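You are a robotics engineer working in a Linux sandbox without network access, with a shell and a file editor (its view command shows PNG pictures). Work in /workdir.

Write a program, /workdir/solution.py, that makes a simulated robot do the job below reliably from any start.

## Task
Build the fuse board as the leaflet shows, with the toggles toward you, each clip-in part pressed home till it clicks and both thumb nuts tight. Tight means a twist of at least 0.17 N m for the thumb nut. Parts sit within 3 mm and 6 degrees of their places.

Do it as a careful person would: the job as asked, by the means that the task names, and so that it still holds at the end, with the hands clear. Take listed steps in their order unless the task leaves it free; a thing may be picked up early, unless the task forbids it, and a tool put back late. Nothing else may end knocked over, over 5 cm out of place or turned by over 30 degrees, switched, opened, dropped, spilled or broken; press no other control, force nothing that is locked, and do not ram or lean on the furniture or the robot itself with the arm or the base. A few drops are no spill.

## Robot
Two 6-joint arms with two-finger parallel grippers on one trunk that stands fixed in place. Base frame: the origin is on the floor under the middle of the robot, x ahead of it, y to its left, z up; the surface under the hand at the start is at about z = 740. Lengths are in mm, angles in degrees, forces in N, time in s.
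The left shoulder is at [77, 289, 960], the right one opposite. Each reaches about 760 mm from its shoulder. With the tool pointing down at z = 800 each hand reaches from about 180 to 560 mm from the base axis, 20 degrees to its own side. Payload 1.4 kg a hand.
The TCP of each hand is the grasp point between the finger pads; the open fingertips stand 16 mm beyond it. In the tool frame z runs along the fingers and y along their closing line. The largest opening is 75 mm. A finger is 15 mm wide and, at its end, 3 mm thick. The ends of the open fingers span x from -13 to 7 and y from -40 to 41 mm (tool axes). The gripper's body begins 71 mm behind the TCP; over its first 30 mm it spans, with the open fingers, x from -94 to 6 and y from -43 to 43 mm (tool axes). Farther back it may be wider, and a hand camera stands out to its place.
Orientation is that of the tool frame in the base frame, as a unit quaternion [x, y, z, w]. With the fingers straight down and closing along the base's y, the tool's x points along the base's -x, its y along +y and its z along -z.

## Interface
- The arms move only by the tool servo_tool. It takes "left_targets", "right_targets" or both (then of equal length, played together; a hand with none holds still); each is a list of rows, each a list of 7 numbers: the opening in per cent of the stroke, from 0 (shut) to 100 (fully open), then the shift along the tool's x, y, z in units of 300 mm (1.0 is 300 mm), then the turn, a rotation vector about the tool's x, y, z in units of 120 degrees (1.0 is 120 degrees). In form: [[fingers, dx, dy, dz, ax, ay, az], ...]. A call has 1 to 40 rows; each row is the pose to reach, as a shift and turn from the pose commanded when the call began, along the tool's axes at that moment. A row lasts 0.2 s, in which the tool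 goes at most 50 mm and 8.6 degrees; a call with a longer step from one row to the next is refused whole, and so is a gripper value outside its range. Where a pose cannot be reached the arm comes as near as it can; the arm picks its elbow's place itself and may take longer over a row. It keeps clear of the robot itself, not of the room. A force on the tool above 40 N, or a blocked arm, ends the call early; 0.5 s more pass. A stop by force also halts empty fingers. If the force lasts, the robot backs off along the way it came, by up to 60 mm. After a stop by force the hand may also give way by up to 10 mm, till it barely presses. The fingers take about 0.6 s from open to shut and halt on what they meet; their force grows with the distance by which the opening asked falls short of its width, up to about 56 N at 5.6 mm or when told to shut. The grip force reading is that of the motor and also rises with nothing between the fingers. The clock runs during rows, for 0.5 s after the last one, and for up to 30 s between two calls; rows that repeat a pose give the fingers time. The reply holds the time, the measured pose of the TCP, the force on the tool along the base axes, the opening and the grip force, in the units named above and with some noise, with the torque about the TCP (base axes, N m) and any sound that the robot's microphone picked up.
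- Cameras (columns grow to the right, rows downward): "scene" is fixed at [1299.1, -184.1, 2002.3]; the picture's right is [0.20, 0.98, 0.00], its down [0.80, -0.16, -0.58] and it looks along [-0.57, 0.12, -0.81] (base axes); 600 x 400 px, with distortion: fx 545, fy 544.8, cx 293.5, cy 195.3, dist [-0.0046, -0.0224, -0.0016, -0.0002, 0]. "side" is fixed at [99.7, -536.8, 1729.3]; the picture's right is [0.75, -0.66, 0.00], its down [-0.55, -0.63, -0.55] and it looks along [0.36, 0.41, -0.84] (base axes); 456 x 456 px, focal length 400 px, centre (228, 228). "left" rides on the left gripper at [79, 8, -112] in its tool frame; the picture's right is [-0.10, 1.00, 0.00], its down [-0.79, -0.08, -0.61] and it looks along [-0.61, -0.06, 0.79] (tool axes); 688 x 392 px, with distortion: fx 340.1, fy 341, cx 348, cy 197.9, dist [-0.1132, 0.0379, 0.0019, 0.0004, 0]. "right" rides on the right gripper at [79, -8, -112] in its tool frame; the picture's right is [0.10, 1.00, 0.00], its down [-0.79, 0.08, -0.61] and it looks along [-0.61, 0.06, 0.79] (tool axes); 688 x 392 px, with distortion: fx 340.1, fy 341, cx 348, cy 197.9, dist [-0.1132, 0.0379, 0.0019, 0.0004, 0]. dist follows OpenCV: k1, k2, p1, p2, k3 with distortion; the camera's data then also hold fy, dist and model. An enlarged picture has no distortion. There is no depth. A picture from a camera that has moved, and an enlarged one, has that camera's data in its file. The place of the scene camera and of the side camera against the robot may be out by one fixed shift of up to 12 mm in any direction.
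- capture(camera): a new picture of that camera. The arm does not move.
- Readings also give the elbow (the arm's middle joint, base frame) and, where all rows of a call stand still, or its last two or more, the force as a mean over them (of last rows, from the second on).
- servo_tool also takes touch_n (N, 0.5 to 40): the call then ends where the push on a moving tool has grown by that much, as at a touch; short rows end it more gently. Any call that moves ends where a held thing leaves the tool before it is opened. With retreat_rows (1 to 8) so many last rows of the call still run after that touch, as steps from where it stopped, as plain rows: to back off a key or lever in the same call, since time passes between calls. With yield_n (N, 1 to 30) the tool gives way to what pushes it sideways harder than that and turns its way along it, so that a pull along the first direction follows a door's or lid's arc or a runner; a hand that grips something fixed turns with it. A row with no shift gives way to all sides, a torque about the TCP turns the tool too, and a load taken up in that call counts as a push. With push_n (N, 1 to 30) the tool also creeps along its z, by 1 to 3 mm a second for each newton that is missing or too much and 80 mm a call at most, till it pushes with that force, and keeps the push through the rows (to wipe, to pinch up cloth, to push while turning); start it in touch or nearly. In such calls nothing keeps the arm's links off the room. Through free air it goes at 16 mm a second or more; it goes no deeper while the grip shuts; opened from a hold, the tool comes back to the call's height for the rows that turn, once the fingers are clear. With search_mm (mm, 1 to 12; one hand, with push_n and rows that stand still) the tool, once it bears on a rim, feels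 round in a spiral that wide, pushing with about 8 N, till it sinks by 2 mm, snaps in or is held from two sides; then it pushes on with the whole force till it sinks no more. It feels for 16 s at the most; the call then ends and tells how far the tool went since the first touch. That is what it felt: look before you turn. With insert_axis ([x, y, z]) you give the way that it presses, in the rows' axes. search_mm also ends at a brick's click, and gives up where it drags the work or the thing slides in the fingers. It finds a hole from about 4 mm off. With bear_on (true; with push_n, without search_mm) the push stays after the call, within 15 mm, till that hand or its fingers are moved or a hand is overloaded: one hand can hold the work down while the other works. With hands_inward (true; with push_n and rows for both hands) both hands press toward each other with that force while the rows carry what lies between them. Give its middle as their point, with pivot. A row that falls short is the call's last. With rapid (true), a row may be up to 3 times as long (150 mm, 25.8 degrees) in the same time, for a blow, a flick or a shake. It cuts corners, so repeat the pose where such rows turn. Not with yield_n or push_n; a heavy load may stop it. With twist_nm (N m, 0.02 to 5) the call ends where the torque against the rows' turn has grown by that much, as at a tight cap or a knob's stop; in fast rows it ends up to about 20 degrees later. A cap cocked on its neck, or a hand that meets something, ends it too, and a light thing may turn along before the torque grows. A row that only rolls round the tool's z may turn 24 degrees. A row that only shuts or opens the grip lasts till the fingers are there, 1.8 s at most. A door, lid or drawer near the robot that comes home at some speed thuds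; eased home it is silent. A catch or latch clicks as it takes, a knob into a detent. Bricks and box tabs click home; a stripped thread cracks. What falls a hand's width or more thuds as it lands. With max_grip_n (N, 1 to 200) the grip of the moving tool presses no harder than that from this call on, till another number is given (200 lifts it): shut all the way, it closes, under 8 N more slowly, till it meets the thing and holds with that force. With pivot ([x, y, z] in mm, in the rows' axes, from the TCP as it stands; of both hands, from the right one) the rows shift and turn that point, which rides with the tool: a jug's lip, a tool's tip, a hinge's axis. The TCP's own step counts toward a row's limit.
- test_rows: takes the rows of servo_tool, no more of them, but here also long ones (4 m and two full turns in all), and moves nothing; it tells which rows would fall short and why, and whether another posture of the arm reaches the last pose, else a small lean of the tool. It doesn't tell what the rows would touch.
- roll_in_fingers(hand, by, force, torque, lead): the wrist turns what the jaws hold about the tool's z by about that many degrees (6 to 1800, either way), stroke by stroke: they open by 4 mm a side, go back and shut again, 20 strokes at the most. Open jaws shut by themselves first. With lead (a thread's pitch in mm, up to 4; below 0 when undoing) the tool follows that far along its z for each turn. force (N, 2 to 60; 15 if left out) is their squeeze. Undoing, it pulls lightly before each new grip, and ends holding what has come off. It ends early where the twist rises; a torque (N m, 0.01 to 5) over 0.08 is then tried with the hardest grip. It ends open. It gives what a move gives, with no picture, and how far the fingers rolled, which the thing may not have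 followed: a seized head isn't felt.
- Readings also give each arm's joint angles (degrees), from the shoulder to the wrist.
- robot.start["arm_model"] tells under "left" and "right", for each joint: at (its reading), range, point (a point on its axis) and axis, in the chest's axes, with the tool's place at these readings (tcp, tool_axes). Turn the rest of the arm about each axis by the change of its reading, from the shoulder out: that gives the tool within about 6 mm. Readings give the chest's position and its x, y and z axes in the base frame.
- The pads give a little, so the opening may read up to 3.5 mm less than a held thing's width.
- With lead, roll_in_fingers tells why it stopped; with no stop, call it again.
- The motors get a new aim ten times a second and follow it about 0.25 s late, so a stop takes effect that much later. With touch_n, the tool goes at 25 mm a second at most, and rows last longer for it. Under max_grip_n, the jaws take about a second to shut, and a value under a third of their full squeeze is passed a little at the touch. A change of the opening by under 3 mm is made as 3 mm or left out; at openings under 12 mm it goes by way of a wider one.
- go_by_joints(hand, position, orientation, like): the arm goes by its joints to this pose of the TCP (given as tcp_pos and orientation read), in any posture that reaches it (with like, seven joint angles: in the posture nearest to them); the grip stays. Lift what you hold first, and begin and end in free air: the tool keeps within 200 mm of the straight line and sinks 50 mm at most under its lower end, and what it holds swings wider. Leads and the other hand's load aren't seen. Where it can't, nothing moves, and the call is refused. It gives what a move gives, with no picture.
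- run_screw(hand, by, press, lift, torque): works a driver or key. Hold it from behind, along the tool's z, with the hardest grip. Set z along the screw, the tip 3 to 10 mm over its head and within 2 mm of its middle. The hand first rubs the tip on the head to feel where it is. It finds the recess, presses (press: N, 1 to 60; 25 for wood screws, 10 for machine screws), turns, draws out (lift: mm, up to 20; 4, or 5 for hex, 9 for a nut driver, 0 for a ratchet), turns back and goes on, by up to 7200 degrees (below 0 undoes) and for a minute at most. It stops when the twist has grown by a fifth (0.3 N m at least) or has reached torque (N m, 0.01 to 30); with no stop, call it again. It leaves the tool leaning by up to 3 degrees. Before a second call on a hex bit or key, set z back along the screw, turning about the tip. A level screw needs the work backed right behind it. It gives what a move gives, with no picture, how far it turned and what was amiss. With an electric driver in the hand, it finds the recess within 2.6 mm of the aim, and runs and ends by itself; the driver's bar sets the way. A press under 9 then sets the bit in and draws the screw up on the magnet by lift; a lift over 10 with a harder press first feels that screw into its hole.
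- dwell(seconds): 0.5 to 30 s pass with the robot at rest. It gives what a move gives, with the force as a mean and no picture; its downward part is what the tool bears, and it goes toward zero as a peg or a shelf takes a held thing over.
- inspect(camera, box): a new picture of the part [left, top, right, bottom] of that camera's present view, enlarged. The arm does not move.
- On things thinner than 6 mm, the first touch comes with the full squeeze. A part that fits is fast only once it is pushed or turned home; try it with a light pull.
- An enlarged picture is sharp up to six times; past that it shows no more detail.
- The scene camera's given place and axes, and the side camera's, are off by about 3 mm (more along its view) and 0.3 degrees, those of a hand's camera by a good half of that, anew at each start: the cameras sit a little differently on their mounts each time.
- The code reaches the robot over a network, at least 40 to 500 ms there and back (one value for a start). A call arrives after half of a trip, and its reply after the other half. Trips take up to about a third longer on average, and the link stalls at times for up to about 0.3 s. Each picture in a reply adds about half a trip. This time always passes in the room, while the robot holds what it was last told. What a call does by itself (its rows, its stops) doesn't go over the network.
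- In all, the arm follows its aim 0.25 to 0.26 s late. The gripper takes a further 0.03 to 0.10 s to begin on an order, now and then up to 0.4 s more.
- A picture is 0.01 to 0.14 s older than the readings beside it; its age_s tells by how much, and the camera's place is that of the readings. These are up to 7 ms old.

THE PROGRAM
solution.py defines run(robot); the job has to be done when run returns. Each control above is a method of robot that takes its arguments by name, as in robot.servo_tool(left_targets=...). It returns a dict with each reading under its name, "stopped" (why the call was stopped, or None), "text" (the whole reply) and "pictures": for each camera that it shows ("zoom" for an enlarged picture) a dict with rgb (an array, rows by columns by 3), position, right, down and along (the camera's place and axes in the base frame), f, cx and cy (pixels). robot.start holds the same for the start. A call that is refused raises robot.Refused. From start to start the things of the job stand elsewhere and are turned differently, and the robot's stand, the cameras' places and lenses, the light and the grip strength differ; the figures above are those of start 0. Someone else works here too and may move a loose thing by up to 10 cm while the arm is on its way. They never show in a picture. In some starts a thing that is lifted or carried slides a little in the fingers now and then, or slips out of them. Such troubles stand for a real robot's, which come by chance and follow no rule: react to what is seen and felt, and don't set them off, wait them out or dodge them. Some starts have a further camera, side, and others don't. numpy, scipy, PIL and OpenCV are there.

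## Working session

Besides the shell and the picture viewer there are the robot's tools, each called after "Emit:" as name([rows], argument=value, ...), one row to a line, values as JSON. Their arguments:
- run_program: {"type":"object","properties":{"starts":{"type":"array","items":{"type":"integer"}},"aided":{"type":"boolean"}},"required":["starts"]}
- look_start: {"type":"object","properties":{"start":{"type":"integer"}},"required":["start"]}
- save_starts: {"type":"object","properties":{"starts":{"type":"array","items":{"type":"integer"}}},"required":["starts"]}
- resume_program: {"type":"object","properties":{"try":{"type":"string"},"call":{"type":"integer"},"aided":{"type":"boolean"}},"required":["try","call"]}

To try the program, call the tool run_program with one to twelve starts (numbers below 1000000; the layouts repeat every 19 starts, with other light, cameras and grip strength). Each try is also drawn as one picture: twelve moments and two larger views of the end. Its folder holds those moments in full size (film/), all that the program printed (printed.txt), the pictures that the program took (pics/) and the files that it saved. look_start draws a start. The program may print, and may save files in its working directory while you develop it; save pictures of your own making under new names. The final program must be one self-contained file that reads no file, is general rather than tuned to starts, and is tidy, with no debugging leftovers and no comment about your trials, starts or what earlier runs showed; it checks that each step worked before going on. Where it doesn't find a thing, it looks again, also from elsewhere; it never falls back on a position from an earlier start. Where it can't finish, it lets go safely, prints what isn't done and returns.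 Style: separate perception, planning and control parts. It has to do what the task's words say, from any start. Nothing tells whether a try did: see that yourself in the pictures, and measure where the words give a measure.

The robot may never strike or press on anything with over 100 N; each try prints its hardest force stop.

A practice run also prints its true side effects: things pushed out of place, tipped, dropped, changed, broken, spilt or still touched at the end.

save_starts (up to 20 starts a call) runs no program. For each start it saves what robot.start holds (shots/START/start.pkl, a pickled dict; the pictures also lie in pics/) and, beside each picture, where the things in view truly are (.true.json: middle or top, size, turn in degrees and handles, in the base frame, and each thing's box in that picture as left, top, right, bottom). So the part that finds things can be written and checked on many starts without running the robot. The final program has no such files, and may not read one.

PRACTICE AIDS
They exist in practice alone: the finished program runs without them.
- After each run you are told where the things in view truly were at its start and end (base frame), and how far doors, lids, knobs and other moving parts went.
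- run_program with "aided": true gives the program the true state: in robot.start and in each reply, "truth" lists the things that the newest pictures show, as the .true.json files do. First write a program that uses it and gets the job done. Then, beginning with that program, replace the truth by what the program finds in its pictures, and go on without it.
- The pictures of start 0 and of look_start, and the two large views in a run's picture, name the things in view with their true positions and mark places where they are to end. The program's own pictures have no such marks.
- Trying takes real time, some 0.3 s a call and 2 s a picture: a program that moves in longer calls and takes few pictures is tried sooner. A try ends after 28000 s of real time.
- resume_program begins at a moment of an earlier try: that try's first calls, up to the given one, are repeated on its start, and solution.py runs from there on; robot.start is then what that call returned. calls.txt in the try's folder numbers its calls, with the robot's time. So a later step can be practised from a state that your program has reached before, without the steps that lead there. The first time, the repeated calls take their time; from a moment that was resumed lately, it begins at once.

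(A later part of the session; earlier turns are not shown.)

```bash
cd /workdir; cat src/60_planning.py | tail -n +331
```

```text
    room = gaps(spots + 5 * Z, obstacles, 120)
    chosen = []
    for spot in spots[np.argsort(-room)][:np.sum(room > kind.shape.radius * .6 + 12)]:
        if all(norm(spot - other) > 65 for other in chosen):
            chosen.append(spot)
    yaws = range(0, 360, 15) if len(kind.twins) < 3 else range(0, 360, 30)
    stations = np.array([pose(rot_z(yaw), spot) @ rest for spot in chosen[:16] for yaw in yaws for rest in kind.rests]).reshape(-1, 4, 4)
    return stations[gaps(apply(stations, kind.skin), obstacles, 20).min(1, initial=20) > 15]


def plan_move(kind, takings, arms, seat, area, obstacles):
    """The cheapest next move toward a seat, or none."""
    takings = [taking for taking in takings if len(taking.frames)]
    moves = [plan_direct(kind, taking, seat, obstacles) for taking in takings]
    if takings and not any(move and move.cost < 6 for move in moves):
        seatings = [Options(arm, grips_of(kind), seat @ kind.twins, seating_costs(arm, kind, grips_of(kind), seat, obstacles)) for arm in arms]
        stations = free_stations(kind, area, obstacles)
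        for taking, seating in itertools.product(takings, (seating for seating in seatings if len(seating.frames))):
            moves.append(plan_station(kind, taking, seating, stations, obstacles))
            if taking.arm is not seating.arm and kind.shape.radius > 35:
                moves.append(plan_handover(kind, taking, seating, obstacles))
    return cheapest(moves)


def plan_aside(kind, takings, area, obstacles, keep_free=()):
    """Set a part down where there is room, lying as it does if that can be done. One that is held too low may drop a little."""
    stations, moves = free_stations(kind, area, [*obstacles, *keep_free]), []
    for taking in (taking for taking in takings if len(taking.frames)):
        choices = [stations[(stations[:, 2, :3] @ taking.frames[0, 2, :3]) > .9], stations]
        choices += [shift(height * Z) @ stations for height in (5, 12) if taking.arm.held]
        moves.append(next(filter(None, (plan_station(kind, taking, taking, choice, obstacles) for choice in choices)), None))
    return cheapest(moves)


def finger_rests(kind, frame, turns):
    """Tool poses in which the shut fingers lie on a part, where they touch it, and how their height changes with their place."""
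    corners = apply(frame, kind.hull.corners)
    low, high, cell = corners.min(0)[:2], corners.max(0)[:2], max(.5, kind.shape.radius / 100)
    grid = np.stack(np.meshgrid(*map(np.arange, low - cell, high + 2 * cell, (cell, cell)), TABLE, indexing='ij'), -1)[:, :, 0]
    eye = corners.mean(0) + 1e5 * Z
    rays = unit(grid - eye).reshape(-1, 3)
    distances = kind.hull.trace(apply(inverse(frame), eye), rays @ frame[:3, :3])[0]
    relief = np.maximum(eye[2] + distances * rays[:, 2], TABLE).reshape(grid.shape[:2])
    places = np.random.default_rng(0).uniform(low - 15, high + 15, (700, 2))
    finger = finger_solids(1, 0)[0].skin(2.5) - FINGERTIP * Z
    finger = finger[finger[:, 1] > 2.9]
    nudges = np.array([(0, 0), (1, 0), (0, 1), (-1, 0), (0, -1)]) * (3.5 + kind.shape.radius / 40)
    found = []
    for turn in turns:
        points = np.vstack([finger, finger * [1, -1, 1]]) @ turn.T
        cells = np.round((places[:, None] + nudges[:, None, None] + points[:, :2] - grid[0, 0, :2]) / cell).astype(int)
        heights = relief[tuple(np.moveaxis(np.clip(cells, 0, np.array(relief.shape) - 1), -1, 0))] - points[:, 2]
        tips, height = np.c_[places, heights[0].max(1)], heights.max(2)
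        even = np.abs(height[1:3] + height[3:] - 2 * height[0]).max(0) < 1.5
        good = even & (height[0] + points[:, 2].min() > TABLE + 3)
        slopes = (height[1:3] - height[3:]).T / 2 / nudges.max()
        found.append([values[good] for values in (pose(turn, tips - FINGERTIP * turn[:, 2]), tips + points[heights[0].argmax(1)], slopes)])
    return map(np.concatenate, zip(*found))


def dragging_costs(kind, frame, touches, slopes, way):
    """What speaks against pulling a part some way at each touch: that the fingers slip, or that it tips."""
    force = TABLE_FRICTION * way - Z
    slant = angle_between(np.c_[slopes, -np.ones(len(slopes))], force)
    corners = apply(frame, kind.hull.corners)
    edges = ConvexHull(corners[corners[:, 2] < corners[:, 2].min() + 2, :2]).equations
    aims = touches + (touches[:, 2:] - TABLE) * force
    footing = -np.max(aims[:, :2] @ edges[:, :2].T + edges[:, 2], 1)
    return np.where((slant < 36) & (footing > 3), (slant / 14) ** 2 - np.minimum(footing, 10) / 2, np.inf)


def plan_drag(kind, frame, arm, obstacles):
    """Slide a part nearer to an arm's shoulder under its shut fingers, which lie on its top or reach over an edge."""
    middle = apply(frame, kind.shape.middle)
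    outward = (middle - (60, 300 * arm.side, 0)) * (1, 1, 0)
    turns = pointing_down(heading(outward), np.arange(0, 66, 5))[:, None] @ rot_z([-110, -90, -60, 0, 60, 90, 110])
    tools, touches, slopes = finger_rests(kind, frame, turns.reshape(-1, 3, 3))
    costs = posture_costs(arm, arm.model.solve(tools)) + posture_costs(arm, arm.model.solve(shift(20 * Z) @ tools)) / 2
    costs += failure_costs(arm, tools) + 2 * (1 + tools[:, 2, 2]) + 3 * (norm(touches - middle) / kind.shape.radius) ** 2

    def fitting(chosen, slide):
        postures = arm.model.solve(shift(slide + 5 * Z) @ tools[chosen])
        able = np.isfinite(posture_costs(arm, postures))
        able[able] = clearances(arm, postures[able], [0], obstacles + [(kind.hull, shift(slide) @ frame)], 4) > 1.5
        return chosen[able]

    starts = np.argsort(costs)[:np.isfinite(costs).sum()]
    starts = fitting(starts[::len(starts) // 900 + 1], 0 * Z)
    slides = (np.arange(30, 151, 30)[:, None, None] * (rot_z(np.arange(-90, 91, 10)) @ -unit(outward))).reshape(-1, 3)
    gains = norm(outward) - np.maximum(norm(outward + slides), 520) - .05 * norm(slides)
    skin, best = apply(frame, kind.skin), None
    needed = min(gaps(skin, obstacles, 14).min() - 1, 12)
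    for slide, gain in zip(slides[gains > 8], gains[gains > 8]):
        totals = costs[starts] + dragging_costs(kind, frame, touches[starts], slopes[starts], unit(slide)) + 40 - 3 * np.log(gain)
        order, steps = np.argsort(totals)[:min(40, np.sum(totals < (best.cost if best else 43)))], np.linspace(0, slide, 7)[1:]
        if len(order) and gaps(skin + steps[:, None], obstacles, 14).min() > needed:
            for index in functools.reduce(fitting, steps[1::2], starts[order])[:1]:
                best = Move(totals[starts == index][0], 'drag', arm, Grips(inverse(frame) @ tools[index], 0, 0), frame, shift(slide) @ frame)
    return best


def way_to(part):
    """The strip of table between a part and the nearer shoulder, as an obstacle."""
    inward = (60, 300 * np.sign(part.middle[1])) - part.middle[:2]
    half = part.kind.shape.radius + 30
    return Shape([box(WOOD, (-half, half + 150), max(half, 110), (0, 100))]), pose(rot_z(heading(inward)), (*part.middle[:2], TABLE))


# ======================================================================================
# Planning: the way into a seat. The arms are less exact than the seats are wide, so a part
# goes in tilted and a little short, is pushed against its guides, and only then is levelled.
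# A way is a list of poses relative to the seat, each with a force, in the board's axes.
# ======================================================================================

def way_in(corner, tilt, short, height=0, run=14):
    """The way on which one corner leads; the part meets its guides at some height over the seat."""
    tilted = shift(height * Z) @ shift(corner) @ pose(rotation(tilt)) @ shift(-np.array(corner))
    short = np.r_[short, 0]
    push = -4 * unit(short)
    way = [(shift(short + run * Z) @ tilted, 0 * Z), (shift(short) @ tilted, -Z), (tilted, push - 3 * Z), (shift(height * Z), .6 * push - 3 * Z)]
    return way + [(np.eye(4), -4 * Z)] * (height > 0)


def way_onto_rail(side, tilt, first):
    """One foot leads; the part comes down beside its neighbour and keeps against it."""
    (above, _), (landed, down), (tilted, push), (level, _) = way_in((0, 17.8 * side, 2.4), (-side * tilt, 0, 0), (0, 3 * side), run=17)
    if first:
        return [(shift(2 * X) @ above, 0 * Z), (shift(2 * X) @ landed, down), (shift(X) @ tilted, push), (level, -3 * (X + Z))]
    return [(shift(5 * X) @ above, 0 * Z), (above, -1.5 * X), (landed, down - 2 * X), (tilted, push - 2 * X), (level, -3 * (X + Z))]


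def ways_in(kind, seat, share):
    """The ways to choose from, with a share of the full tilt."""
    corners = list(itertools.product((-1, 1), (-1, 1)))
    if kind in (BLUE_BAR, GREEN_BAR):
        return [way_in((40 * x, 7 * y, 0), share * np.array([-10 * y, 2 * x, 0]), (-2.5 * x, -2.5 * y)) for x, y in corners]
    if kind is GROMMET:
        return [way_in(10 * way, share * 14 * np.cross(Z, way), -4 * way[:2]) for way in rot_z(np.arange(0, 360, 45)) @ X]
    if kind is HOOD:
        return [way_in((90.5 * x, -23 * x, 47.5), share * np.array([3.5 * x, x, 0]), (2.5 * x, -2.5 * x), 15.5, 20) for x in (-1, 1)]
    if kind is COVER:
        return [way_in((90.5 * x, 23.5 * y, 0), share * np.array([-5 * y, 1.3 * x, 0]), (2.5 * x, 2.5 * y), 12, 22) for x, y in corners]
    return [way_onto_rail(side, 6 * share, seat[0, 3] < RAIL_ROW[0][1] + 1) for side in (-1, 1)]


def plan_entry(arm, ways, place, tool, obstacles):
    """The way that suits an arm best; the tool's final pose is given relative to the seat's place."""
    costs = []
    for way in ways:
        postures = arm.model.solve(np.array([place @ step @ tool for step, _ in way]))
        cost = posture_costs(arm, postures).max()
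        costs.append(cost + np.sum((1 - clearances(arm, postures, [arm.width], obstacles, 6) / 6) ** 2) if np.isfinite(cost) else cost)
    return ways[np.argmin(costs)] if np.isfinite(costs).any() else None


def plan_stroke(arm, frame, hold, obstacles):
    """A nut's poses, five degrees apart, along the longest clockwise turn that an arm gives it with ease."""
    frames = frame @ pose(rot_z(-np.arange(0, 720, 5)))
    postures = arm.model.solve(frames @ hold)
    costs = posture_costs(arm, postures)
    clear = np.isfinite(costs)
    clear[clear] = clearances(arm, postures[clear], [NUT_WIDTH - 3, NUT_OPENING], obstacles, 3) > 0
    clear &= np.abs(np.diff(postures, axis=0, prepend=postures[:1])).max(1) < 20
    for leeway in (.6, 1.2, 2.5):
        able = clear & (costs < costs.min(initial=9, where=clear) + leeway)
        longest = max((list(run) for good, run in itertools.groupby(range(len(frames)), lambda index: able[index]) if good), key=len, default=[])
        if len(longest) > 12 - leeway:
            return frames[longest[:42]]
    raise Trouble('the thumb nut cannot be turned with this grip')


def plan_turning(arm, seat, obstacles):
    """The grip with which an arm best screws down a nut that sits on its stud."""
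    grips, moves = grips_of(NUT), []
    costs = seating_costs(arm, NUT, grips, seat, obstacles).min(0)
    for index in np.argsort(costs)[:min(25, np.isfinite(costs).sum())]:
        with contextlib.suppress(Trouble):
            stroke = plan_stroke(arm, seat, grips.tools[index], obstacles)
            cost = costs[index] + 30 / len(stroke) + failure_costs(arm, seat @ grips.tools[index])
            moves.append(Move(cost, 'screw down', arm, grips[index], seat, seat))
    return cheapest(moves)
```

```bash
cd /workdir; cat src/20_models.py
```

```text
# ======================================================================================
# Models: the robot's arms and hands
# ======================================================================================

TABLE = 740
SIDES = {'left': 1, 'right': -1}
JOINT_LIMITS = np.array([[-148, 173], [-88, 118], [24, 175], [-88, 88], [2, 178], [-118, 118]], float)
JOINT_AXES = (2, 1, 1, 1, 0, 2)
JOINT_STIFFNESS = np.array([80, 80, 80, 10, 10, 10]) * 1000       # N mm per radian
LINKS = ((20, 0, 0), (0, 0, 264), (-60, 0, 245), (0, 0, 74), (0, 0, 35.3), (44, 0, 131))
LINK_MASSES = ((1, (0, 0, 150), 1.5), (2, (-50, 0, 130), 1.2), (3, (0, 0, 40), .5), (6, (-35, 0, -110), 1))
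STROKE = 75
FINGERTIP = 16
FINGER_SECTIONS = ((16, -6.5, 3), (0, -20, 5.5), (-20, -37, 10), (-40, -57, 18), (-54, -94, 24), (-62, -94, 25))
CAMERA_MOUNTS = {side: pose(rot_z(-174.4 * side) @ rot_y(37.71) @ rot_z(-90), (79, 7.85 * side, -111.93)) for side in (1, -1)}

(WOOD, WHITE, DARK, STEEL, BRASS, SLATE, GREY, CLEAR, RED, BLUE, GREEN, ORANGE, PURPLE, YELLOW) = range(14)
# Each paint's red, green and blue, and how much its brightness, saturation and hue vary.
PALETTE, PAINT_SPREADS = np.split(np.array([
    (1.1, .92, .7, .22, .07, .035), (1.46, 1.4, 1.3, .22, .07, .035), (.26, .26, .26, .27, .08, .05),
    (.81, .83, .8, .25, .07, .045), (.89, .64, .26, .3, .17, .06), (.67, .68, .68, .13, .05, .035),
    (1.06, 1.03, 1, .15, .05, .035), (1.02, .98, .92, .1, .05, .035), (1.09, .33, .3, .3, .32, .1),
    (.36, .6, 1.04, .22, .22, .08), (.44, .9, .53, .22, .26, .09), (1.63, .76, .33, .22, .3, .11),
    (.75, .51, .96, .2, .18, .08), (1.79, 1.37, .35, .22, .42, .07)], np.float32), 2, 1)


def joint_signs(side):
    return np.array([-side, 1, 1, 1, -side, -side])


def arm_frames(side, joints):
    """The frames of the six joints and of the tool, for one posture or an array of them."""
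    angles = (np.asarray(joints) - [0, 0, 0, 0, 90, 0]) * joint_signs(side)
    frames = [pose(rot_z(angles[..., 0]), (60, 300 * side, 960))]
    for index in range(1, 6):
        frames.append(frames[-1] @ pose(turn_about(JOINT_AXES[index], angles[..., index]), LINKS[index - 1]))
    return np.stack(frames + [frames[-1] @ shift(LINKS[5])], -3)


def tool_pose(side, joints):
    return arm_frames(side, joints)[..., 6, :, :]


def solve_joints(side, tools):
    """The elbow-up postures for tool poses; not a number where they are too far away."""
    turn = tools[..., :3, :3]
    wrist = tools[..., :3, 3] - turn @ np.add(LINKS[4], LINKS[5]) - [60, 300 * side, 960]
    azimuth = np.degrees(np.arctan2(wrist[..., 1], wrist[..., 0]))
    local = rot_z(-azimuth) @ turn
    swing = np.degrees(np.arcsin(np.clip(-local[..., 1, 2], -1, 1)))
    pitch = np.arctan2(local[..., 0, 2], local[..., 2, 2]) % (2 * np.pi)
    roll = np.degrees(np.arctan2(local[..., 1, 0], local[..., 1, 1]))
    out = norm(wrist[..., :2]) - LINKS[0][0] - LINKS[3][2] * np.sin(pitch)
    up = wrist[..., 2] - LINKS[3][2] * np.cos(pitch)
    upper, lower = norm(LINKS[1]), norm(LINKS[2])
    cosine = (out ** 2 + up ** 2 - upper ** 2 - lower ** 2) / (2 * upper * lower)
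    bend = np.arccos(np.where(np.abs(cosine) <= 1, cosine, np.nan))
    shoulder = np.degrees(np.arctan2(out, up) - np.arctan2(lower * np.sin(bend), upper + lower * np.cos(bend)))
    elbow = np.degrees(bend + np.arctan2(-LINKS[2][0], LINKS[2][2]))
    return np.stack([-side * azimuth, shoulder, elbow, np.degrees(pitch) - shoulder - elbow,
                     90 - side * swing, -side * roll], -1)


def joint_axes(side, frames):
    return np.stack([frames[..., index, :3, axis] for index, axis in enumerate(JOINT_AXES)], -2) * joint_signs(side)[:, None]


def levers(side, frames, point):
    """The shift of a point that rides with the tool, per radian of each joint."""
    return np.cross(joint_axes(side, frames), point[..., None, :] - frames[..., :6, :3, 3])


def weight_torques(side, joints):
    """Roughly how hard the arm's own weight pulls on each joint, in N m."""
    frames = arm_frames(side, joints)
    return sum(-.00981 * mass * levers(side, frames, (frames[..., link, :3, :] @ (*middle, 1)))[..., 2] * (np.arange(6) <= link)
               for link, middle, mass in LINK_MASSES)


def pointing_down(yaw=0, lean=0, swing=0):
    """A tool orientation whose camera looks toward the yaw, with the fingers leaning that way and sideways."""
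    return rot_z(yaw) @ rot_y(180 - np.asarray(lean)) @ rot_x(swing)


def finger_solids(side, opening, grow=0):
    rings = [[(x, side * (opening / 2 + y), z + grow) for x, y in (
        (back - grow, -grow), (6 + grow, -grow), (6 + grow, thickness + grow), (back - grow, thickness + grow))]
        for z, back, thickness in FINGER_SECTIONS]
    return [Solid(DARK, first, second) for first, second in zip(rings, rings[1:])]


PALM = [box(DARK, (-94, 8), 46, (-92, -62)), disc(DARK, -44, 0, 31, (-190, -92), 8),
        box(DARK, (-20, 76), 20, (-128, -116))]
CAMERA_BODY = box(DARK, (70, 98), 21, (-133, -104))


@functools.cache
def hand_shape(opening):
    return Shape(finger_solids(1, opening) + finger_solids(-1, opening) + PALM + [CAMERA_BODY])


@functools.cache
def hand_in_view(opening):
    """What of its own hand a camera sees, slightly enlarged."""
    return Shape(finger_solids(1, opening, 1) + finger_solids(-1, opening, 1) + [box(DARK, (-94, 14), 62, (-92, -58))])


def hand_skin():
    """Points on the shut hand, the side to which each opens, and the extra room that each needs."""
    finger = np.vstack([s.skin(spacing) for s, spacing in zip(finger_solids(1, 0), (4.5, 8, 14, 22, 28))])
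    body = Shape(PALM + [CAMERA_BODY]).skin(28)
    points = np.vstack([finger, finger * [1, -1, 1], body])
    sides = np.repeat([1, -1, 0], [len(finger), len(finger), len(body)])
    return points, sides, np.clip(-points[:, 2] * .08, 0, 7)


HAND_POINTS, HAND_SIDES, HAND_ROOM = hand_skin()


def hand_points(tools, openings):
    local = HAND_POINTS + np.multiply.outer(np.multiply.outer(openings, HAND_SIDES / 2), Y)
    return apply(tools, local)


LINK_SHAPES = [(index, Shape([solid])) for index, solid in (
    (0, box(DARK, (-50, 70), 50, (-70, 55))), (1, box(DARK, 40, 42, (50, 300))),
    (2, box(DARK, (-95, 30), 40, (-30, 100))), (2, box(DARK, (-95, -25), 38, (100, 275))),
    (3, box(DARK, 38, 45, (-35, 45))), (3, box(DARK, (-100, 38), 34, (42, 106))))]
LINK_POINTS = [(index, shape.skin(40)) for index, shape in LINK_SHAPES[1:]]
TRUNK = Shape([box(DARK, (-200, 172), 455, (700, 890)), box(DARK, (-100, 60), 50, (890, 1700))])


# ======================================================================================
# Models: the board and its parts. The board's x runs to the robot's right and its y away
# from the robot; a part's origin is the middle of its underside as it sits on the board.
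# ======================================================================================

STUDS = ((-112, -64), (112, 64))
GROMMET_HOLES = ((-60, 68), (0, 68), (60, 68))
SOCKETS = {BLUE: (-46, -72), GREEN: (50, -72)}
PLATE, RAIL_SEAT, HOOD_TOP, STUD_TOP = 17, 18.55, 67, 76.5
THREAD_LENGTH, THREAD_PITCH, TIGHT = 6, 1, .17          # mm, mm and N m


def board_shape():
    solids = [box(WOOD, 152, 108, (0, 12)), box(WHITE, 135, 94.8, (12, PLATE)), box(STEEL, 108.3, 17.5, (22.25, 24.55))]
    solids += walls(WHITE, 0, 0, 131, 91, 2, (PLATE, 22.7))
    solids += [box(WHITE, (s * 101.3, s * 108.8), 16, (PLATE, 30.5)) for s in (-1, 1)]
    solids += [disc(STEEL, s * 143.1, t * 99.1, 4.5, (12, 12.6), 12) for s in (-1, 1) for t in (-1, 1)]
    for paint, place in SOCKETS.items():
        solids += walls(paint, *place, 43.55, 10.5, 2.8, (PLATE, 20.75))
    for place in STUDS:
        solids += [disc(WHITE, *place, 8.1, (PLATE, 62.3)), disc(WHITE, *place, 8.1, (62.3, 63.7), top_radius=6.8),
                   disc(STEEL, *place, 2.9, (62.3, STUD_TOP), 12)]
    for place in GROMMET_HOLES:
        solids += collar(WHITE, *place, [(10.7, PLATE), (14.9, PLATE), (14.9, 22.75), (11.9, 22.75), (10.7, 20.8)])
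        solids += [disc(DARK, *place, 11, (PLATE, PLATE + .1))]
    return Shape(solids)


BOARD = board_shape()
BOARD_HULL = Shape([box(WOOD, 152, 108, (0, 12)), box(WHITE, 135, 95, (12, 21)), box(STEEL, 108, 17.5, (20, 24.5)),
                    box(WHITE, 75, (53, 83), (20, 22.8)), *walls(WHITE, 0, 0, 131, 91, 2, (20, 22.7))]
                   + [box(WHITE, (s * 101.3, s * 108.8), 16, (20, 30.5)) for s in (-1, 1)]
                   + [disc(WHITE, *place, 8.7, (20, STUD_TOP), 8) for place in STUDS])


def rail_feet(paint, half_width, half_length, taper):
    def outline(side, half, inner, z):
        return [(-half, side * inner, z), (half, side * inner, z), (half, side * half_length, z), (-half, side * half_length, z)]

    levels = ((half_width - taper, 20.2, 0), (half_width - .6 * taper, 17.8, 2.4), (half_width, 17.8, 6))
    return [Solid(paint, outline(side, *low), outline(side, *high)) for side in (-1, 1) for low, high in zip(levels, levels[1:])]


@dataclass(frozen=True)
class Faces:
    """Two parallel faces to grip: their centre, the way across, their distance and their half sizes."""
    centre: tuple
    across: np.ndarray
    width: float
    along: np.ndarray
    half: tuple


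@dataclass(eq=False)
class Kind:
    """A sort of part: its telling paint, how it looks, what room it takes, where it can be held,
    how it can lie, its weight in N, the turns that leave it the same, and how hard it may be squeezed."""
    name: str
    key: int
    shape: Shape
    hull: Shape
    faces: list
    rests: list
    weight: float
    twins: tuple = (0,)
    squeeze: float = 200

    def __post_init__(self):
        self.twins = pose(rot_z(self.twins))
        self.skin = self.hull.skin(max(6, self.hull.radius / 8))
        self.key_points = np.vstack([solid.skin(max(2, self.hull.radius / 20)) for solid in self.shape.solids if solid.paint == self.key])
        self.round, self.large = len(self.twins) > 2, self.hull.radius > 80
        self.rests = [self.resting(turn) for turn in self.rests]

    def resting(self, turn):
        """The pose with this turn whose lowest point is at zero, with its middle over the origin."""
        middle = turn @ self.shape.middle
        return pose(turn, (-middle[0], -middle[1], -(self.shape.corners @ turn[2]).min()))


UPRIGHT = np.eye(3)
ON_FLANK = [rot_y(90), rot_y(-90)]
ALL_ROUND = range(0, 360, 15)


def module(name, paint, poles):
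    half = 8.9 * poles
    body = [box(WHITE, half, 42, (6, 43.7)), box(WHITE, half, 22.5, (43.7, 65.5))]
    solids = body + rail_feet(WHITE, half, 42, 1.5) + [
        box(paint, half - 1, (-20.5, -.8), (65.5, 65.7)),
        prism(paint, [(-17, 65.5), (-6.2, 65.5), (-14, 72.8), (-17.9, 71.3)], 0, 3 - half, half - 3)]
    for side, x in itertools.product((-1, 1), (0,) if poles == 1 else (-9, 9)):
        solids += [disc(DARK, x, side * 33, 3.6, (43.7, 43.8), 14), disc(STEEL, x, side * 33, 2.7, (43.7, 43.9), 14),
                   box(DARK, (x - 4, x + 4), (side * 42, side * 42.1), (17.6, 27.9))]
    hull = [box(WHITE, half, (s * 17.8, s * 42), (0, 6)) for s in (-1, 1)] + body
    hull += [box(paint, half - 3, (-18, -6), (65.5, 73))]
    faces = [Faces((0, 0, 54.6), Y, 45, X, (half, 10.9)), Faces((0, 0, 48), X, 2 * half, Y, (22.5, 17.5)),
             Faces((0, 0, 25), X, 2 * half, Y, (42, 18.5))]
    faces += [Faces((0, s * 32, 21.85), Z, 43.7, X, (half - 1, 9.5)) for s in (-1, 1)]
    return Kind(name, paint, Shape(solids), Shape(hull), faces, [UPRIGHT, *ON_FLANK], poles)


def end_stop():
    body = box(SLATE, 4.9, 24, (6, 36))
    hull = [body] + [box(SLATE, 4.9, (s * 17.8, s * 24), (0, 6)) for s in (-1, 1)]
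    faces = [Faces((0, 0, 19), Y, 48, Z, (17, 4.9)), Faces((0, 0, 21), X, 9.8, Y, (24, 15)), Faces((0, 0, 21), Z, 30, Y, (16, 4.9))]
    return Kind('end stop', SLATE, Shape([body] + rail_feet(SLATE, 4.9, 24, .3)), Shape(hull), faces, [UPRIGHT, ON_FLANK[0]], .15, (0, 180))


def terminal_bar(name, paint):
    hull = [box(paint, 40, 7, (0, 16)), box(BRASS, 34.7, 4.45, (16, 23.3))]
    holes = [box(DARK, (k * 9.4 - 1.9, k * 9.4 + 1.9), 4.55, (17.5, 21.4)) for k in range(-3, 4)]
    screws = [disc(STEEL, k * 9.4, 0, 2.5, (23.3, 24), 8) for k in range(-3, 4)]
    faces = [Faces((0, 0, 8), Y, 14, X, (40, 8)), Faces((0, 0, 11.8), Z, 23.6, X, (34.7, 5))]
    return Kind(name, paint, Shape(hull + holes + screws), Shape(hull), faces, [UPRIGHT, rot_x(90)], .5, (0, 180))


def round_faces(radius, low, high):
    return [Faces((0, 0, (low + high) / 2), Y, 2 * radius, X, (3, (high - low) / 2))]


def grommet():
    solids = [disc(DARK, 0, 0, r, z) for r, z in ((10, (0, 6)), (14, (6, 15.8)), (10.2, (15.8, 19)), (7, (19, 22)), (4, (22, 25)))]
    hull = [disc(DARK, 0, 0, r, z, 12) for r, z in ((10, (0, 6)), (14, (6, 16)), (9, (16, 25)))]
    return Kind('grommet', DARK, Shape(solids), Shape(hull), round_faces(14, 6, 16), [UPRIGHT], .1, ALL_ROUND)


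def thumb_nut():
    solids = [disc(BRASS, 0, 0, 12.1, (0, 12)), disc(DARK, 0, 0, 3.25, (-.1, 12.1), 12)]
    return Kind('thumb nut', BRASS, Shape(solids), Shape([disc(BRASS, 0, 0, 12, (0, 12), 12)]), round_faces(12, 0, 12), [UPRIGHT], .3, ALL_ROUND, 25)


def hood():
    top = (47.5, 50)
    handles = [box(GREY, 49.5, (s * 56.7, s * 69.4), (50, 64)) for s in (-1, 1)]
    solids = walls(WHITE, 0, 0, 135, 95, 2.5, (0, 50)) + handles + [disc(DARK, *place, 3.8, (50, 50.1), 14) for place in STUDS]
    solids += [plate for s in (-1, 1) for plate in (box(WHITE, 135, (s * 23, s * 95), top), box(WHITE, (s * 90.5, s * 135), 95, top))]
    faces = [Faces((0, s * 63.05, 57), Y, 12.7, X, (49.5, 7)) for s in (-1, 1)]
    return Kind('hood', GREY, Shape(solids), Shape([box(WHITE, 135, 95, (0, 50))] + handles), faces, [UPRIGHT], 3, (0, 180))


def clear_cover():
    shape = Shape([box(CLEAR, 92.5, 25.7, (0, 28.5))])
    return Kind('clear cover', CLEAR, shape, shape, [Faces((0, 0, 14), Y, 51.4, X, (92, 14))], [UPRIGHT], .5, (0, 180), 20)


def leaflet():
    """The leaflet on its stand; the origin is the middle of its lower edge."""
    shape = Shape([box(WHITE, 210, (0, 4), (0, 299)).moved(pose(rot_x(-25))), box(WHITE, 210, (0, 180), (0, 3))])
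    hull = Shape([prism(WHITE, [(-6, 0), (122, 278), (135, 278), (186, 0)], 0, -216, 216)])
    return Kind('leaflet', WHITE, shape, hull, [], [UPRIGHT], 0)


LEAFLET = leaflet()
BLUE_BAR, GREEN_BAR = terminal_bar('blue terminal bar', BLUE), terminal_bar('green terminal bar', GREEN)
RED_SWITCH, BLUE_SWITCH = module('red main switch', RED, 2), module('blue safety switch', BLUE, 2)
GREEN_BREAKER, ORANGE_BREAKER, BLACK_BREAKER, PURPLE_BREAKER, YELLOW_BREAKER = (
    module(f'{name} breaker', paint, 1) for name, paint in
    (('green', GREEN), ('orange', ORANGE), ('black', DARK), ('purple', PURPLE), ('yellow', YELLOW)))
END_STOP, GROMMET, NUT, HOOD, COVER = end_stop(), grommet(), thumb_nut(), hood(), clear_cover()

# The leaflet's steps in their order: each part and its seat on the board.
RAIL_ROW = ((END_STOP, -95), (RED_SWITCH, -72), (BLUE_SWITCH, -36), (GREEN_BREAKER, -9), (ORANGE_BREAKER, 9),
            (BLACK_BREAKER, 27), (BLACK_BREAKER, 45), (PURPLE_BREAKER, 63), (YELLOW_BREAKER, 81), (END_STOP, 95))
ASSEMBLY = ([(BLUE_BAR, shift(*SOCKETS[BLUE], PLATE)), (GREEN_BAR, shift(*SOCKETS[GREEN], PLATE))]
            + [(GROMMET, shift(*place, PLATE)) for place in GROMMET_HOLES]
            + [(kind, shift(x, 0, RAIL_SEAT)) for kind, x in RAIL_ROW]
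            + [(HOOD, shift(0, 0, PLATE))] + [(NUT, shift(*place, HOOD_TOP + 2)) for place in STUDS]
            + [(COVER, shift(0, 0, HOOD_TOP))])
```

```bash
cd /workdir; cat src/30_vision.py
```

```text
# ======================================================================================
# Perception: pictures, and fitting a shape's edges to them
# ======================================================================================

EDGE_CONTRAST = .1


def opponent(rgb):
    """Brightness and two colour differences."""
    return rgb @ np.array([[1 / 3, 1.2, -.6], [1 / 3, -1.2, -.6], [1 / 3, 0, 1.2]], np.float32)


class View:
    """A picture without distortion, with the pose of its camera and whatever blocks its sight."""

    def __init__(self, picture):
        rgb, self.f = picture['rgb'], picture['f']
        self.centre = np.array([picture['cx'], picture['cy']]) - .5
        self.valid = np.ones(rgb.shape[:2], np.uint8)
        self.size = np.array(rgb.shape[1::-1])
        self.margin = self.size // 24 * ('dist' in picture)
        if 'dist' in picture:
            lens = np.array([[self.f, 0, self.centre[0]], [0, picture.get('fy', self.f), self.centre[1]], [0, 0, 1]])
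            self.centre = self.centre + self.margin
            ideal = np.array([[self.f, 0, self.centre[0]], [0, self.f, self.centre[1]], [0, 0, 1]])
            size = (self.size + 2 * self.margin).tolist()
            maps = cv2.initUndistortRectifyMap(lens, np.asarray(picture['dist']), None, ideal, size, cv2.CV_32FC1)
            rgb = cv2.remap(rgb, *maps, cv2.INTER_CUBIC, borderMode=cv2.BORDER_REPLICATE)
            self.valid = cv2.remap(self.valid, *maps, cv2.INTER_NEAREST)
        self.valid = cv2.erode(self.valid, np.ones((5, 5), np.uint8), borderValue=0)
        axes = np.c_[picture['right'], picture['down'], picture['along']]
        self.raw, self.frame = rgb, pose(Rotation.from_matrix(axes).as_matrix(), picture['position'])
        self.camera, self.balance = None, np.full(3, .01)
        self.blockers = []

    def project(self, points):
        local = apply(inverse(self.frame), points)
        return local[..., :2] / np.maximum(local[..., 2:], 1) * self.f + self.centre

    def rays(self, pixels):
        flat = (np.asarray(pixels) - self.centre) / self.f
        return unit(np.concatenate([flat, np.ones_like(flat[..., :1])], -1) @ self.frame[:3, :3].T)

    def on_plane(self, pixels, height):
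        rays = self.rays(pixels)
        return self.frame[:3, 3] + rays * (height - self.frame[2, 3]) / np.minimum(rays[..., 2:], -1e-3)

    def box_round(self, points, closest=4):
        """The box of the picture that shows these points, enlarged so many times at most."""
        pixels = self.project(points) - self.margin
        middle, size = (pixels.max(0) + pixels.min(0)) / 2, np.ptp(pixels, axis=0)
        half = self.size / 2 * np.clip(np.max(size / self.size), 1 / closest, 1)
        middle = np.clip(middle, half, self.size - half)
        return [round(edge) for edge in (*(middle - half), *(middle + half))]

    def covers(self, pixels):
        return self.lookup(self.valid, pixels, cv2.INTER_NEAREST) > 0

    def colours(self, points):
        pixels = self.project(points)
        return self.lookup(self.raw, pixels[self.covers(pixels)])

    @staticmethod
    def lookup(image, pixels, method=cv2.INTER_LINEAR):
        pixels = np.asarray(pixels, np.float32)
        count = pixels.size // 2
        grid = np.resize(pixels, (count // 512 + 1, 512, 2))
        values = cv2.remap(image, grid, None, method).reshape(-1, *image.shape[2:])
        return values[:count].reshape(pixels.shape[:-1] + image.shape[2:])

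    @functools.lru_cache(12)
    def gradients(self, blur):
        smooth = cv2.GaussianBlur(opponent((self.raw * self.balance).astype(np.float32)), (0, 0), blur)
        return [cv2.Scharr(smooth, -1, *order, scale=np.hypot(blur, 1) * 2.5 / 32) for order in ((1, 0), (0, 1))]

    def trace(self, things, pixels):
        """Distance, paint, normal and index of the nearest of some placed shapes along each pixel's ray."""
        rays = self.rays(pixels)
        best = [np.full(len(rays), np.inf), np.zeros(len(rays), int), np.zeros((len(rays), 3)), np.full(len(rays), -1)]
        for index, (shape, frame) in enumerate(things):
            eye, local = apply(inverse(frame), self.frame[:3, 3]), rays @ frame[:3, :3]
            offset = shape.middle - eye
            near = np.nonzero(offset @ offset - (local @ offset) ** 2 < shape.radius ** 2)[0]
            if len(near):
                distance, paint, normal = shape.trace(eye, local[near])
                nearer = distance < best[0][near]
                for store, values in zip(best, (distance, paint, normal, np.full(len(near), index))):
                    store[near[nearer]] = values[nearer]
        return best


class Outline:
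    """Points on the edges of a placed shape that a view shows, and the contrast expected there."""

    def __init__(self, view, shape, frame, others=(), count=400, backdrop=WOOD):
        eye = apply(inverse(frame), view.frame[:3, 3])
        tails, heads = shape.corners[shape.ends[:, 0]], shape.corners[shape.ends[:, 1]]
        facing = np.einsum('nkc,nc->nk', shape.sides, eye - tails) > 0
        sharp = np.sum(shape.sides[:, 0] * shape.sides[:, 1], 1) < .88
        spans = view.project(apply(frame, heads)) - view.project(apply(frame, tails))
        lengths = np.minimum(norm(spans), 900) * ((facing.any(1) & sharp) | (facing[:, 0] != facing[:, 1]))
        total = np.cumsum(lengths)
        marks = np.arange(.5, total[-1], max(2, total[-1] / count / 2))
        edge = np.searchsorted(total, marks)
        share = 1 - (total[edge] - marks) / lengths[edge]
        points = tails[edge] + share[:, None] * (heads - tails)[edge]
        pixels = view.project(apply(frame, points))
        normals = unit(spans[edge]) @ [[0, 1], [-1, 0]]
        things = [(shape, frame), *others, *view.blockers]
        seen = view.trace(things, np.vstack([pixels, pixels - 1.2 * normals, pixels + 1.2 * normals]))
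        distance, paint, face, owner = (np.split(values, 3) for values in seen)
        depth = norm(points - eye)
        paints = [np.where(owner[k] < 0, backdrop, paint[k]) for k in (1, 2)]
        step = np.abs(np.minimum(distance[1], 1e4) - np.minimum(distance[2], 1e4)) > 4 + 12 * depth / view.f
        crease = (np.sum(face[1] * face[2], 1) < .88) | step
        hidden = distance[0] < depth - .3
        for k in (1, 2):
            hidden |= (owner[k] > 0) & (distance[k] < depth - 6)
        keep = ~hidden & view.covers(pixels) & ((paints[0] != paints[1]) | crease)
        self.view, self.edge, self.share = view, edge[keep], share[keep]
        self.points, self.pixels, self.normals = points[keep], pixels[keep], normals[keep]
        self.contrast = opponent(PALETTE[paints[1][keep]] - PALETTE[paints[0][keep]])
        self.weights = np.where(norm(self.contrast) > 0, 1, np.where(paints[0][keep] == DARK, .15, .5))

    def motion(self, frame, pivot):
        """How far each point moves across its edge, in pixels, per unit of a twist in the pivot's frame."""
        local = apply(inverse(self.view.frame) @ frame, self.points)
        across = np.c_[self.normals, -np.sum(self.normals * local[:, :2], 1) / local[:, 2]] * self.view.f / local[:, 2:]
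        across = across @ (inverse(self.view.frame) @ pivot)[:3, :3]
        return np.c_[across, np.radians(np.cross(apply(inverse(pivot) @ frame, self.points), across))]

    def responses(self, reach, blur):
        """How well the picture shows each edge at offsets from -reach to reach steps of one blur."""
        offsets = np.arange(-reach, reach + 1) * blur
        pixels = self.pixels[:, None] + offsets[:, None] * self.normals[:, None]
        gx, gy = (self.view.lookup(image, pixels) for image in self.view.gradients(blur))
        nx, ny = self.normals[:, 0, None, None], self.normals[:, 1, None, None]
        across, along = gx * nx + gy * ny, norm(gy * nx - gx * ny)
        size = norm(across)
        agreement = np.einsum('nkc,nc->nk', across, unit(self.contrast)) / (size + 1e-6)
        agreement[norm(self.contrast) == 0] = 1
        return size * np.clip(1 - (along / (size + 1e-6)) ** 2, 0, 1) * np.clip(.5 + agreement, 0, 1)

    def candidates(self, reach, blur):
        """Offsets in pixels and strengths of the picture's edges near each point."""
        response = self.responses(reach + 1, blur)
        before, here, after = response[:, :-2], response[:, 1:-1], response[:, 2:]
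        peak = (here > before) & (here >= after)
        fraction = np.where(peak, (before - after) / np.minimum(2 * (before + after - 2 * here), -1e-9), 0)
        return (np.arange(-reach, reach + 1) + fraction) * blur, peak * here ** 2 / (here ** 2 + EDGE_CONTRAST ** 2)


@dataclass
class Fit:
    """A fitted pose, the share of its edges that the picture shows, and how firmly they hold it."""
    frame: np.ndarray
    score: float
    information: np.ndarray
    points: int


def search_step(outlines, motion, spread, blur):
    """The twist, within a spread, that best lays some outlines on their pictures' edges."""
    reach = 14
    response = np.vstack([outline.responses(reach, blur) for outline in outlines]) ** 2
    response *= np.concatenate([outline.weights for outline in outlines])[:, None] / (response + (1.5 * EDGE_CONTRAST) ** 2)
    random = np.random.default_rng(0)
    steps = random.normal(size=(3000, 6)) * spread
    for shrink in .35 * .7 ** np.arange(5):
        columns = np.clip(np.round(steps @ motion.T / blur).astype(int) + reach, 0, 2 * reach)
        best = steps[np.argsort(-response[np.arange(len(motion)), columns].sum(1))[:30]]
        steps = np.vstack([best, np.repeat(best, 25, 0) + random.normal(size=(750, 6)) * spread * shrink])
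    return best[0]


def fit_pose(views, shape, frame, spread, others=(), pivot=None, count=400, backdrop=WOOD):
    """Lay a shape on some pictures. The spread is the doubt about each shift and turn in the pivot's axes."""
    pivot = shift(apply(frame, shape.middle)) if pivot is None else pivot
    spread, step = np.array(spread, float), np.zeros(6)

    def traced():
        placed = pivot @ twist(step) @ inverse(pivot) @ frame
        outlines = [Outline(view, shape, placed, others, count, backdrop) for view in views]
        return outlines, np.vstack([np.zeros((0, 6))] + [outline.motion(placed, pivot @ shift(step[:3])) for outline in outlines])

    for doubt in (spread, .3 * spread, .1 * spread):
        outlines, motion = traced()
        pixels = np.sqrt(np.mean((motion * doubt) ** 2) * 6) if len(motion) > 12 else 0
        if pixels < 2.5:
            break
        step += search_step(outlines, motion, doubt, int(np.clip(pixels / 4.5 + 1, 2, 8)))
    for blur, reach in ((2, 4), (1, 5), (1, 3)):
        if len(motion) <= 12:
            return Fit(frame, 0, np.zeros((6, 6)), 0)
        offsets, strengths = map(np.vstack, zip(*(outline.candidates(reach, blur) for outline in outlines)))
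        trust = np.concatenate([outline.weights for outline in outlines])
        change = np.zeros(6)
        for width in np.geomspace(reach * blur / 2.5, blur * .8, 8):
            misses = offsets - (motion @ change)[:, None]
            votes = strengths * np.exp(-.5 * (misses / width) ** 2)
            support = votes.sum(1)
            weights = trust * support / (support + .15) * .3 / width ** 2
            information = (motion.T * weights) @ motion
            pull = motion.T @ (weights * (votes * misses).sum(1) / (support + 1e-9)) - (step + change) / spread ** 2
            change += np.linalg.solve(information + np.diag(spread ** -2), pull)
        step += change
        score, points = np.average(support, weights=trust), len(motion)
        if reach > 3:
            outlines, motion = traced()
    return Fit(pivot @ twist(step) @ inverse(pivot) @ frame, score, information, points)


def doubt_matrix(spread, stretch):
    """The covariance of a twist with a spread along each axis and a further one along some shift."""
    stretch = np.r_[stretch, 0, 0, 0]
    return np.diag(np.square(spread)) + np.outer(stretch, stretch)


def weigh_fits(shape, frame, pivot, doubt, sightings, depth_spread):
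    """The likeliest pose from an expected one and some views' fits, which tell little along their lines of sight."""
    information, pull = np.linalg.inv(doubt), np.zeros(6)
    for view, fit in sightings:
        sight = unit(apply(frame, shape.middle) - view.frame[:3, 3]) @ pivot[:3, :3]
        noise = doubt_matrix(np.repeat((.3, .7), 3) * (1 if view.camera in SIDES else 2), depth_spread * sight)
        weight = np.linalg.inv(noise + 4 * np.linalg.inv(fit.information + 1e-4 * np.eye(6)))
        information, pull = information + weight, pull + weight @ untwist(inverse(pivot) @ fit.frame @ inverse(frame) @ pivot)
    return pivot @ twist(np.linalg.solve(information, pull)) @ inverse(pivot) @ frame
```

```bash
cd /workdir; cat src/70_control.py; grep -n "^def \|^class \|    def " src/10_geometry.py | cut -c1-120
```

```text
# ======================================================================================
# Control: one arm
# ======================================================================================

ROW_TIME = .2
AIM_LIMITS = JOINT_LIMITS + [.3, -.3] - np.outer(np.arange(6) == 2, (6, 0))
FAST, STEADY, SLOW = 200, 90, 25        # mm per second
MOST_LEAD = 122                         # a command farther than this from the tool makes the robot stop as blocked


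class Friction:
    """How far each joint's aim must lead for it to move: a band whose middle and half width are learnt."""

    def __init__(self):
        self.band = np.array([[0, .3], [-.3, .31], [-.2, .39], [0, 1.2], [0, 1], [0, .78]])
        self.doubt = np.tile(np.eye(2) * .04, (6, 1, 1))
        self.widening = np.zeros(6)

    def bear(self, torques):
        """The shoulder's and the elbow's bands widen with their loads."""
        self.widening[1:3] = .125 * np.abs(torques[1:3])

    def lead(self, ways):
        return self.band[:, 0] + ways * (self.band[:, 1] + self.widening)

    def drift(self, middle, width=0):
        self.doubt[:, 0, 0] += np.square(middle)
        self.doubt[:, 1, 1] += np.square(width)

    def learn(self, joint, way, lead, noise):
        row = np.array([1, way])
        gain = self.doubt[joint] @ row / (row @ self.doubt[joint] @ row + noise ** 2)
        self.band[joint] += gain * np.clip(lead - self.lead(way)[joint], -1.5, 1.5)
        self.doubt[joint] -= np.outer(gain, row @ self.doubt[joint])


class Arm:
    """An arm with soft, sticky joints. 'Joints' are true angles, 'motors' their readings, 'aim' their command."""

    def __init__(self, robot, name, calibration):
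        self.robot, self.name, self.side, self.calibration = robot, name, SIDES[name], calibration
        self.friction = Friction()
        self.motors, self.slack, self.clicks = None, np.zeros(6), 0
        self.read(robot.start)
        self.aim, self.aim_known = self.motors.copy(), False
        self.opening, self.squeeze, self.push = STROKE, 200, np.zeros(6)
        self.home = solve_joints(self.side, pose(pointing_down(28 * self.side), (280, 420 * self.side, 985)))
        self.keep_out, self.failures = [], []                       # the other arm's room, and tool poses at which moves have failed
        self.held, self.hold, self.held_width = None, None, 0       # a part, the tool's pose in its frame, and the opening
        self.mishaps = 0                                            # since the part was gripped

    def read(self, reply):
        motors = np.array(reply[f'{self.name}_joint angles'], float)[[0, 1, 3, 4, 5, 6]]
        frames = arm_frames(self.side, motors)
        slopes = np.radians(levers(self.side, frames, frames[6, :3, 3]))
        motors += slopes @ np.linalg.solve(slopes.T @ slopes + 9 * np.eye(3), reply[f'{self.name}_tcp_pos'] - frames[6, :3, 3])
        if self.motors is not None:
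            self.slack = np.clip(self.slack + (motors - self.motors) / np.maximum(GEAR_PLAY, .1), -1, 1)
        self.motors, self.reply, self.width = motors, reply, reply[f'{self.name}_width']
        self.clicks += 'snap' in reply.get('text', '')

    @property
    def model(self):
        return self.calibration.models[self.side]

    @property
    def joints(self):
        return self.model.joints(self.motors, self.slack)

    @property
    def tool(self):
        return self.model.tool(self.joints)

    @property
    def camera(self):
        return self.tool @ self.model.mount

    @property
    def torque(self):
        """How hard the tool is kept from turning clockwise about the vertical, in N m."""
        return self.reply[f'{self.name}_wrist_torque'][2]

    def body(self):
        return self.model.body(self.joints, self.width)

    def burden(self, joints):
        """The change of aim that bears the held part's weight."""
        if not self.held:
            return np.zeros(6)
        middle = apply(self.model.tool(joints) @ inverse(self.hold), self.held.kind.shape.middle)
        return self.lean(self.held.kind.weight * Z, middle, joints)

    def posture(self, tool):
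        joints = self.model.solve(tool)
        if self.model.margins(joints).min() <= 0:
            raise Trouble(f'the {self.name} hand cannot reach a pose')
        return joints

    def sighted(self, view, fresh=True):
        """Give a picture of the hand's camera its true pose. A fresh picture's own readings are the newest."""
        if fresh:
            self.motors = solve_joints(self.side, view.frame @ inverse(CAMERA_MOUNTS[self.side]))
        view.frame = self.camera
        view.blockers[:1] = [(hand_in_view(round(self.width + (2 if self.held else 0))), self.tool)]

    def anchor(self):
        """Take the strain out of the arm and make its command known again, by naming the pose where it stands."""
        tool, self.push = tool_pose(self.side, self.motors), np.zeros(6)
        try:
            self.read(self.robot.go_by_joints(hand=self.name, position=tool[:3, 3].tolist(),
                                              orientation=Rotation.from_matrix(tool[:3, :3]).as_quat().tolist(),
                                              like=np.insert(self.motors, 2, 0).tolist()))
        except self.robot.Refused:
            return
        self.aim, self.aim_known = solve_joints(self.side, tool), True

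    def send(self, aims, openings=None, **options):
        """Play a list of aims as rows."""
        openings = np.broadcast_to(self.opening if openings is None else openings, len(aims))
        rows, last = [], self.aim
        for aim, opening in zip(np.clip(aims, *AIM_LIMITS.T), openings):
            step = untwist(inverse(tool_pose(self.side, last)) @ tool_pose(self.side, aim))
            count = int(max(norm(step[:3]) / 46, norm(step[3:]) / 8)) + 1
            rows += [(between, opening) for between in np.linspace(last, aim, count + 1)[1:]]
            last = aim
        while rows:
            tools = inverse(tool_pose(self.side, self.aim)) @ tool_pose(self.side, [aim for aim, _ in rows[:40]])
            steps = untwist(tools)
            count = np.argmax(np.r_[norm(steps[:, 3:]) > 115, True] | np.r_[norm(steps[:, :3]) > 290, True])
            batch, rows = rows[:count], rows[count:]
            targets = np.c_[[opening / STROKE * 100 for _, opening in batch], steps[:count, :3] / 300, steps[:count, 3:] / 120]
            try:
                self.read(self.robot.servo_tool(**{f'{self.name}_targets': targets.tolist()}, **options))
            except self.robot.Refused as refusal:
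                self.aim_known = False
                raise Trouble(str(refusal)) from None
            self.aim, self.opening = batch[-1]
            if self.reply['stopped'] or 'out of reach' in self.reply['text']:
                self.aim, self.aim_known, self.push = self.motors.copy(), False, np.zeros(6)
                if self.held and 'left the tool' in self.reply['text']:
                    raise self.loss()
                raise Trouble(self.reply['stopped'] or f'the {self.name} arm fell short')

    def loss(self):
        """Give up the held part as lost."""
        part, self.held = self.held, None
        part.frame = self.tool @ inverse(self.hold)
        return Lost(part, 'has slipped from the fingers')

    def aims_along(self, path, speed):
        """Aims that carry the joints through some postures, and the way that each joint goes last."""
        path = np.vstack([self.joints, *path])
        self.friction.bear(weight_torques(self.side, path[-1]))
        dense = np.vstack([path[:1]] + [np.linspace(a, b, int(np.abs(b - a).max() / 3) + 2)[1:] for a, b in zip(path, path[1:])])
        tools = tool_pose(self.side, dense)
        steps = untwist(inverse(tools[:-1]) @ tools[1:])
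        lengths = np.r_[0, np.cumsum(np.max([norm(steps[:, :3]), 5.5 * norm(steps[:, 3:]), 5 * np.abs(np.diff(dense, axis=0)).max(1)], 0))]
        count = int(lengths[-1] / speed / ROW_TIME) + 1
        pace = np.r_[.6, np.ones(count), (.6, .3, .12) if speed > SLOW else ()]
        marks = np.cumsum(pace) / pace.sum() * lengths[-1]
        goals = np.transpose([np.interp(marks, lengths, column) for column in dense.T])
        aims, ways, farthest, run = [], np.zeros(6), path[0].copy(), np.zeros(6)
        resting = np.clip(self.aim - self.push - self.motors - self.burden(path[0]), self.friction.lead(-.7), self.friction.lead(.7))
        for goal in goals:
            moves = ((goal - farthest) * ways > 0) | (np.abs(goal - farthest) > .1)
            turned = np.where(moves, np.sign(goal - farthest), ways)
            run = np.where(turned == ways, run, 0) + np.abs(goal - farthest) * moves
            ways, farthest = turned, np.where(moves, goal, farthest)
            lead = self.friction.lead(ways) + self.burden(goal) - self.model.excess(goal, ways)
            still = self.motors + self.burden(goal) + resting
            if not aims:
                aims.append(np.where(ways != 0, path[0] + lead, still))
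            aims.append(np.where(ways != 0, farthest + lead, still))
        return aims + aims[-1:], ways * (run > .5)

    def follow(self, path, speed=FAST, opening=None, free=True, push=None, **options):
        """Go through some postures, with a push if given; in free air, learn from where the joints come to rest."""
        before, push = self.motors, np.zeros(6) if push is None else push
        aims, ways = self.aims_along(path, speed)
        pushes, self.push = np.linspace(self.push, push, len(aims) - 1), push
        self.send(aims + pushes[np.r_[:len(pushes), -1]], opening, **options)
        travel = min(np.abs(self.motors - before).max(), 40)
        self.friction.drift(.04 + .004 * travel, .02 + .002 * travel)
        self.slack = np.where(ways != 0, ways, self.slack)
        leads = self.aim - self.motors - self.burden(self.joints)
        for joint in np.nonzero(ways * free)[0]:
            self.friction.learn(joint, ways[joint], leads[joint], .06 if speed <= SLOW else .15)

    def line(self, tool, start=None):
        """Postures along the straight way to a tool pose."""
        start = self.tool if start is None else start
        step = untwist(inverse(start) @ tool)
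        count = int(max(norm(step[:3]) / 20, norm(step[3:]) / 8)) + 1
        return [self.posture(start @ twist(step * share)) for share in np.arange(1, count + 1) / count]

    def move(self, tool, speed=STEADY, **options):
        self.follow(self.line(tool), speed, **options)

    def settle(self, tool, run_up, tolerance=.6, tries=4, point=(0, 0, 0)):
        """Come to rest at a pose exactly. Joints at rest jump when they start, so each try takes a run-up."""
        goal = self.posture(tool)
        back = np.nan_to_num(self.model.solve(shift(run_up) @ tool) - goal)
        back = np.where(back < 0, -1, 1) * np.maximum(np.abs(back), .8)
        for _ in range(tries):
            miss = untwist(shift(-np.array(point)) @ inverse(tool) @ self.tool @ shift(point))
            if norm(miss[:3]) < tolerance and norm(miss[3:]) < tolerance:
                break
            self.follow([goal + back], STEADY, free=False)
            self.follow([goal], SLOW)

    def grip(self, opening, squeeze=None):
        """Move the fingers alone."""
        options = {} if squeeze in (None, self.squeeze) else {'max_grip_n': squeeze}
        self.squeeze = squeeze or self.squeeze
        self.send([self.aim] * 4, opening, **options)

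    def lean(self, force, point, joints=None):
        """The change of aim that makes the tool push with a force at a point."""
        frames = self.model.frames(self.joints if joints is None else joints)
        return np.degrees(levers(self.side, frames, point) @ force / JOINT_STIFFNESS)

    def press(self, point, aside):
        """Press down at a point ever harder till something clicks, and ease off again."""
        start, clicks = self.motors, self.clicks
        try:
            for force in (8, 13, 17, 21, 25, 29, 33):
                push = self.lean(aside - force * Z, point)
                aim = start + push + self.friction.lead(np.clip(push, -1, 1))
                if self.clicks > clicks or norm((tool_pose(self.side, aim) - tool_pose(self.side, start))[:3, 3]) > MOST_LEAD:
                    break
                self.send(np.linspace(self.aim, aim, 4)[[1, 2, 3, 3]])
            for force in (22, 26, 30):
                if self.clicks == clicks and force > self.reply[f'{self.name}_ft_force'][2] - 2:
                    self.send([self.aim] * 12, push_n=force)
        except Lost:
            raise
        except Trouble:
            pass
        self.anchor()
12:class Trouble(Exception):
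16:class Lost(Trouble):
19:    def __init__(self, part, how):
31:def turn_about(axis, angle):
45:def rotation(vector):
49:def rotation_vector(matrix):
53:def pose(turn=np.eye(3), place=(0, 0, 0)):
59:def shift(*offset):
63:def inverse(frame):
68:def apply(frame, points):
73:def twist(step):
78:def untwist(frame):
82:def blend(first, second, share):
86:def norm(vectors):
90:def unit(vectors):
94:def heading(vector):
98:def angle_between(first, second):
102:def cube_round(point, radius):
106:class Solid:
109:    def __init__(self, paint, bottom, top):
122:    def moved(self, frame):
125:    def skin(self, spacing):
127:        def between(first, second):
137:def prism(paint, outline, axis, low, high):
142:def box(paint, x, y, z):
148:def disc(paint, x, y, radius, z, facets=20, top_radius=None):
154:def collar(paint, x, y, profile, facets=14):
160:def walls(paint, x, y, half_x, half_y, thickness, z):
167:class Shape:
170:    def __init__(self, solids):
186:    def skin(self, spacing):
189:    def gaps(self, points, limit):
197:    def trace(self, eye, rays):
```

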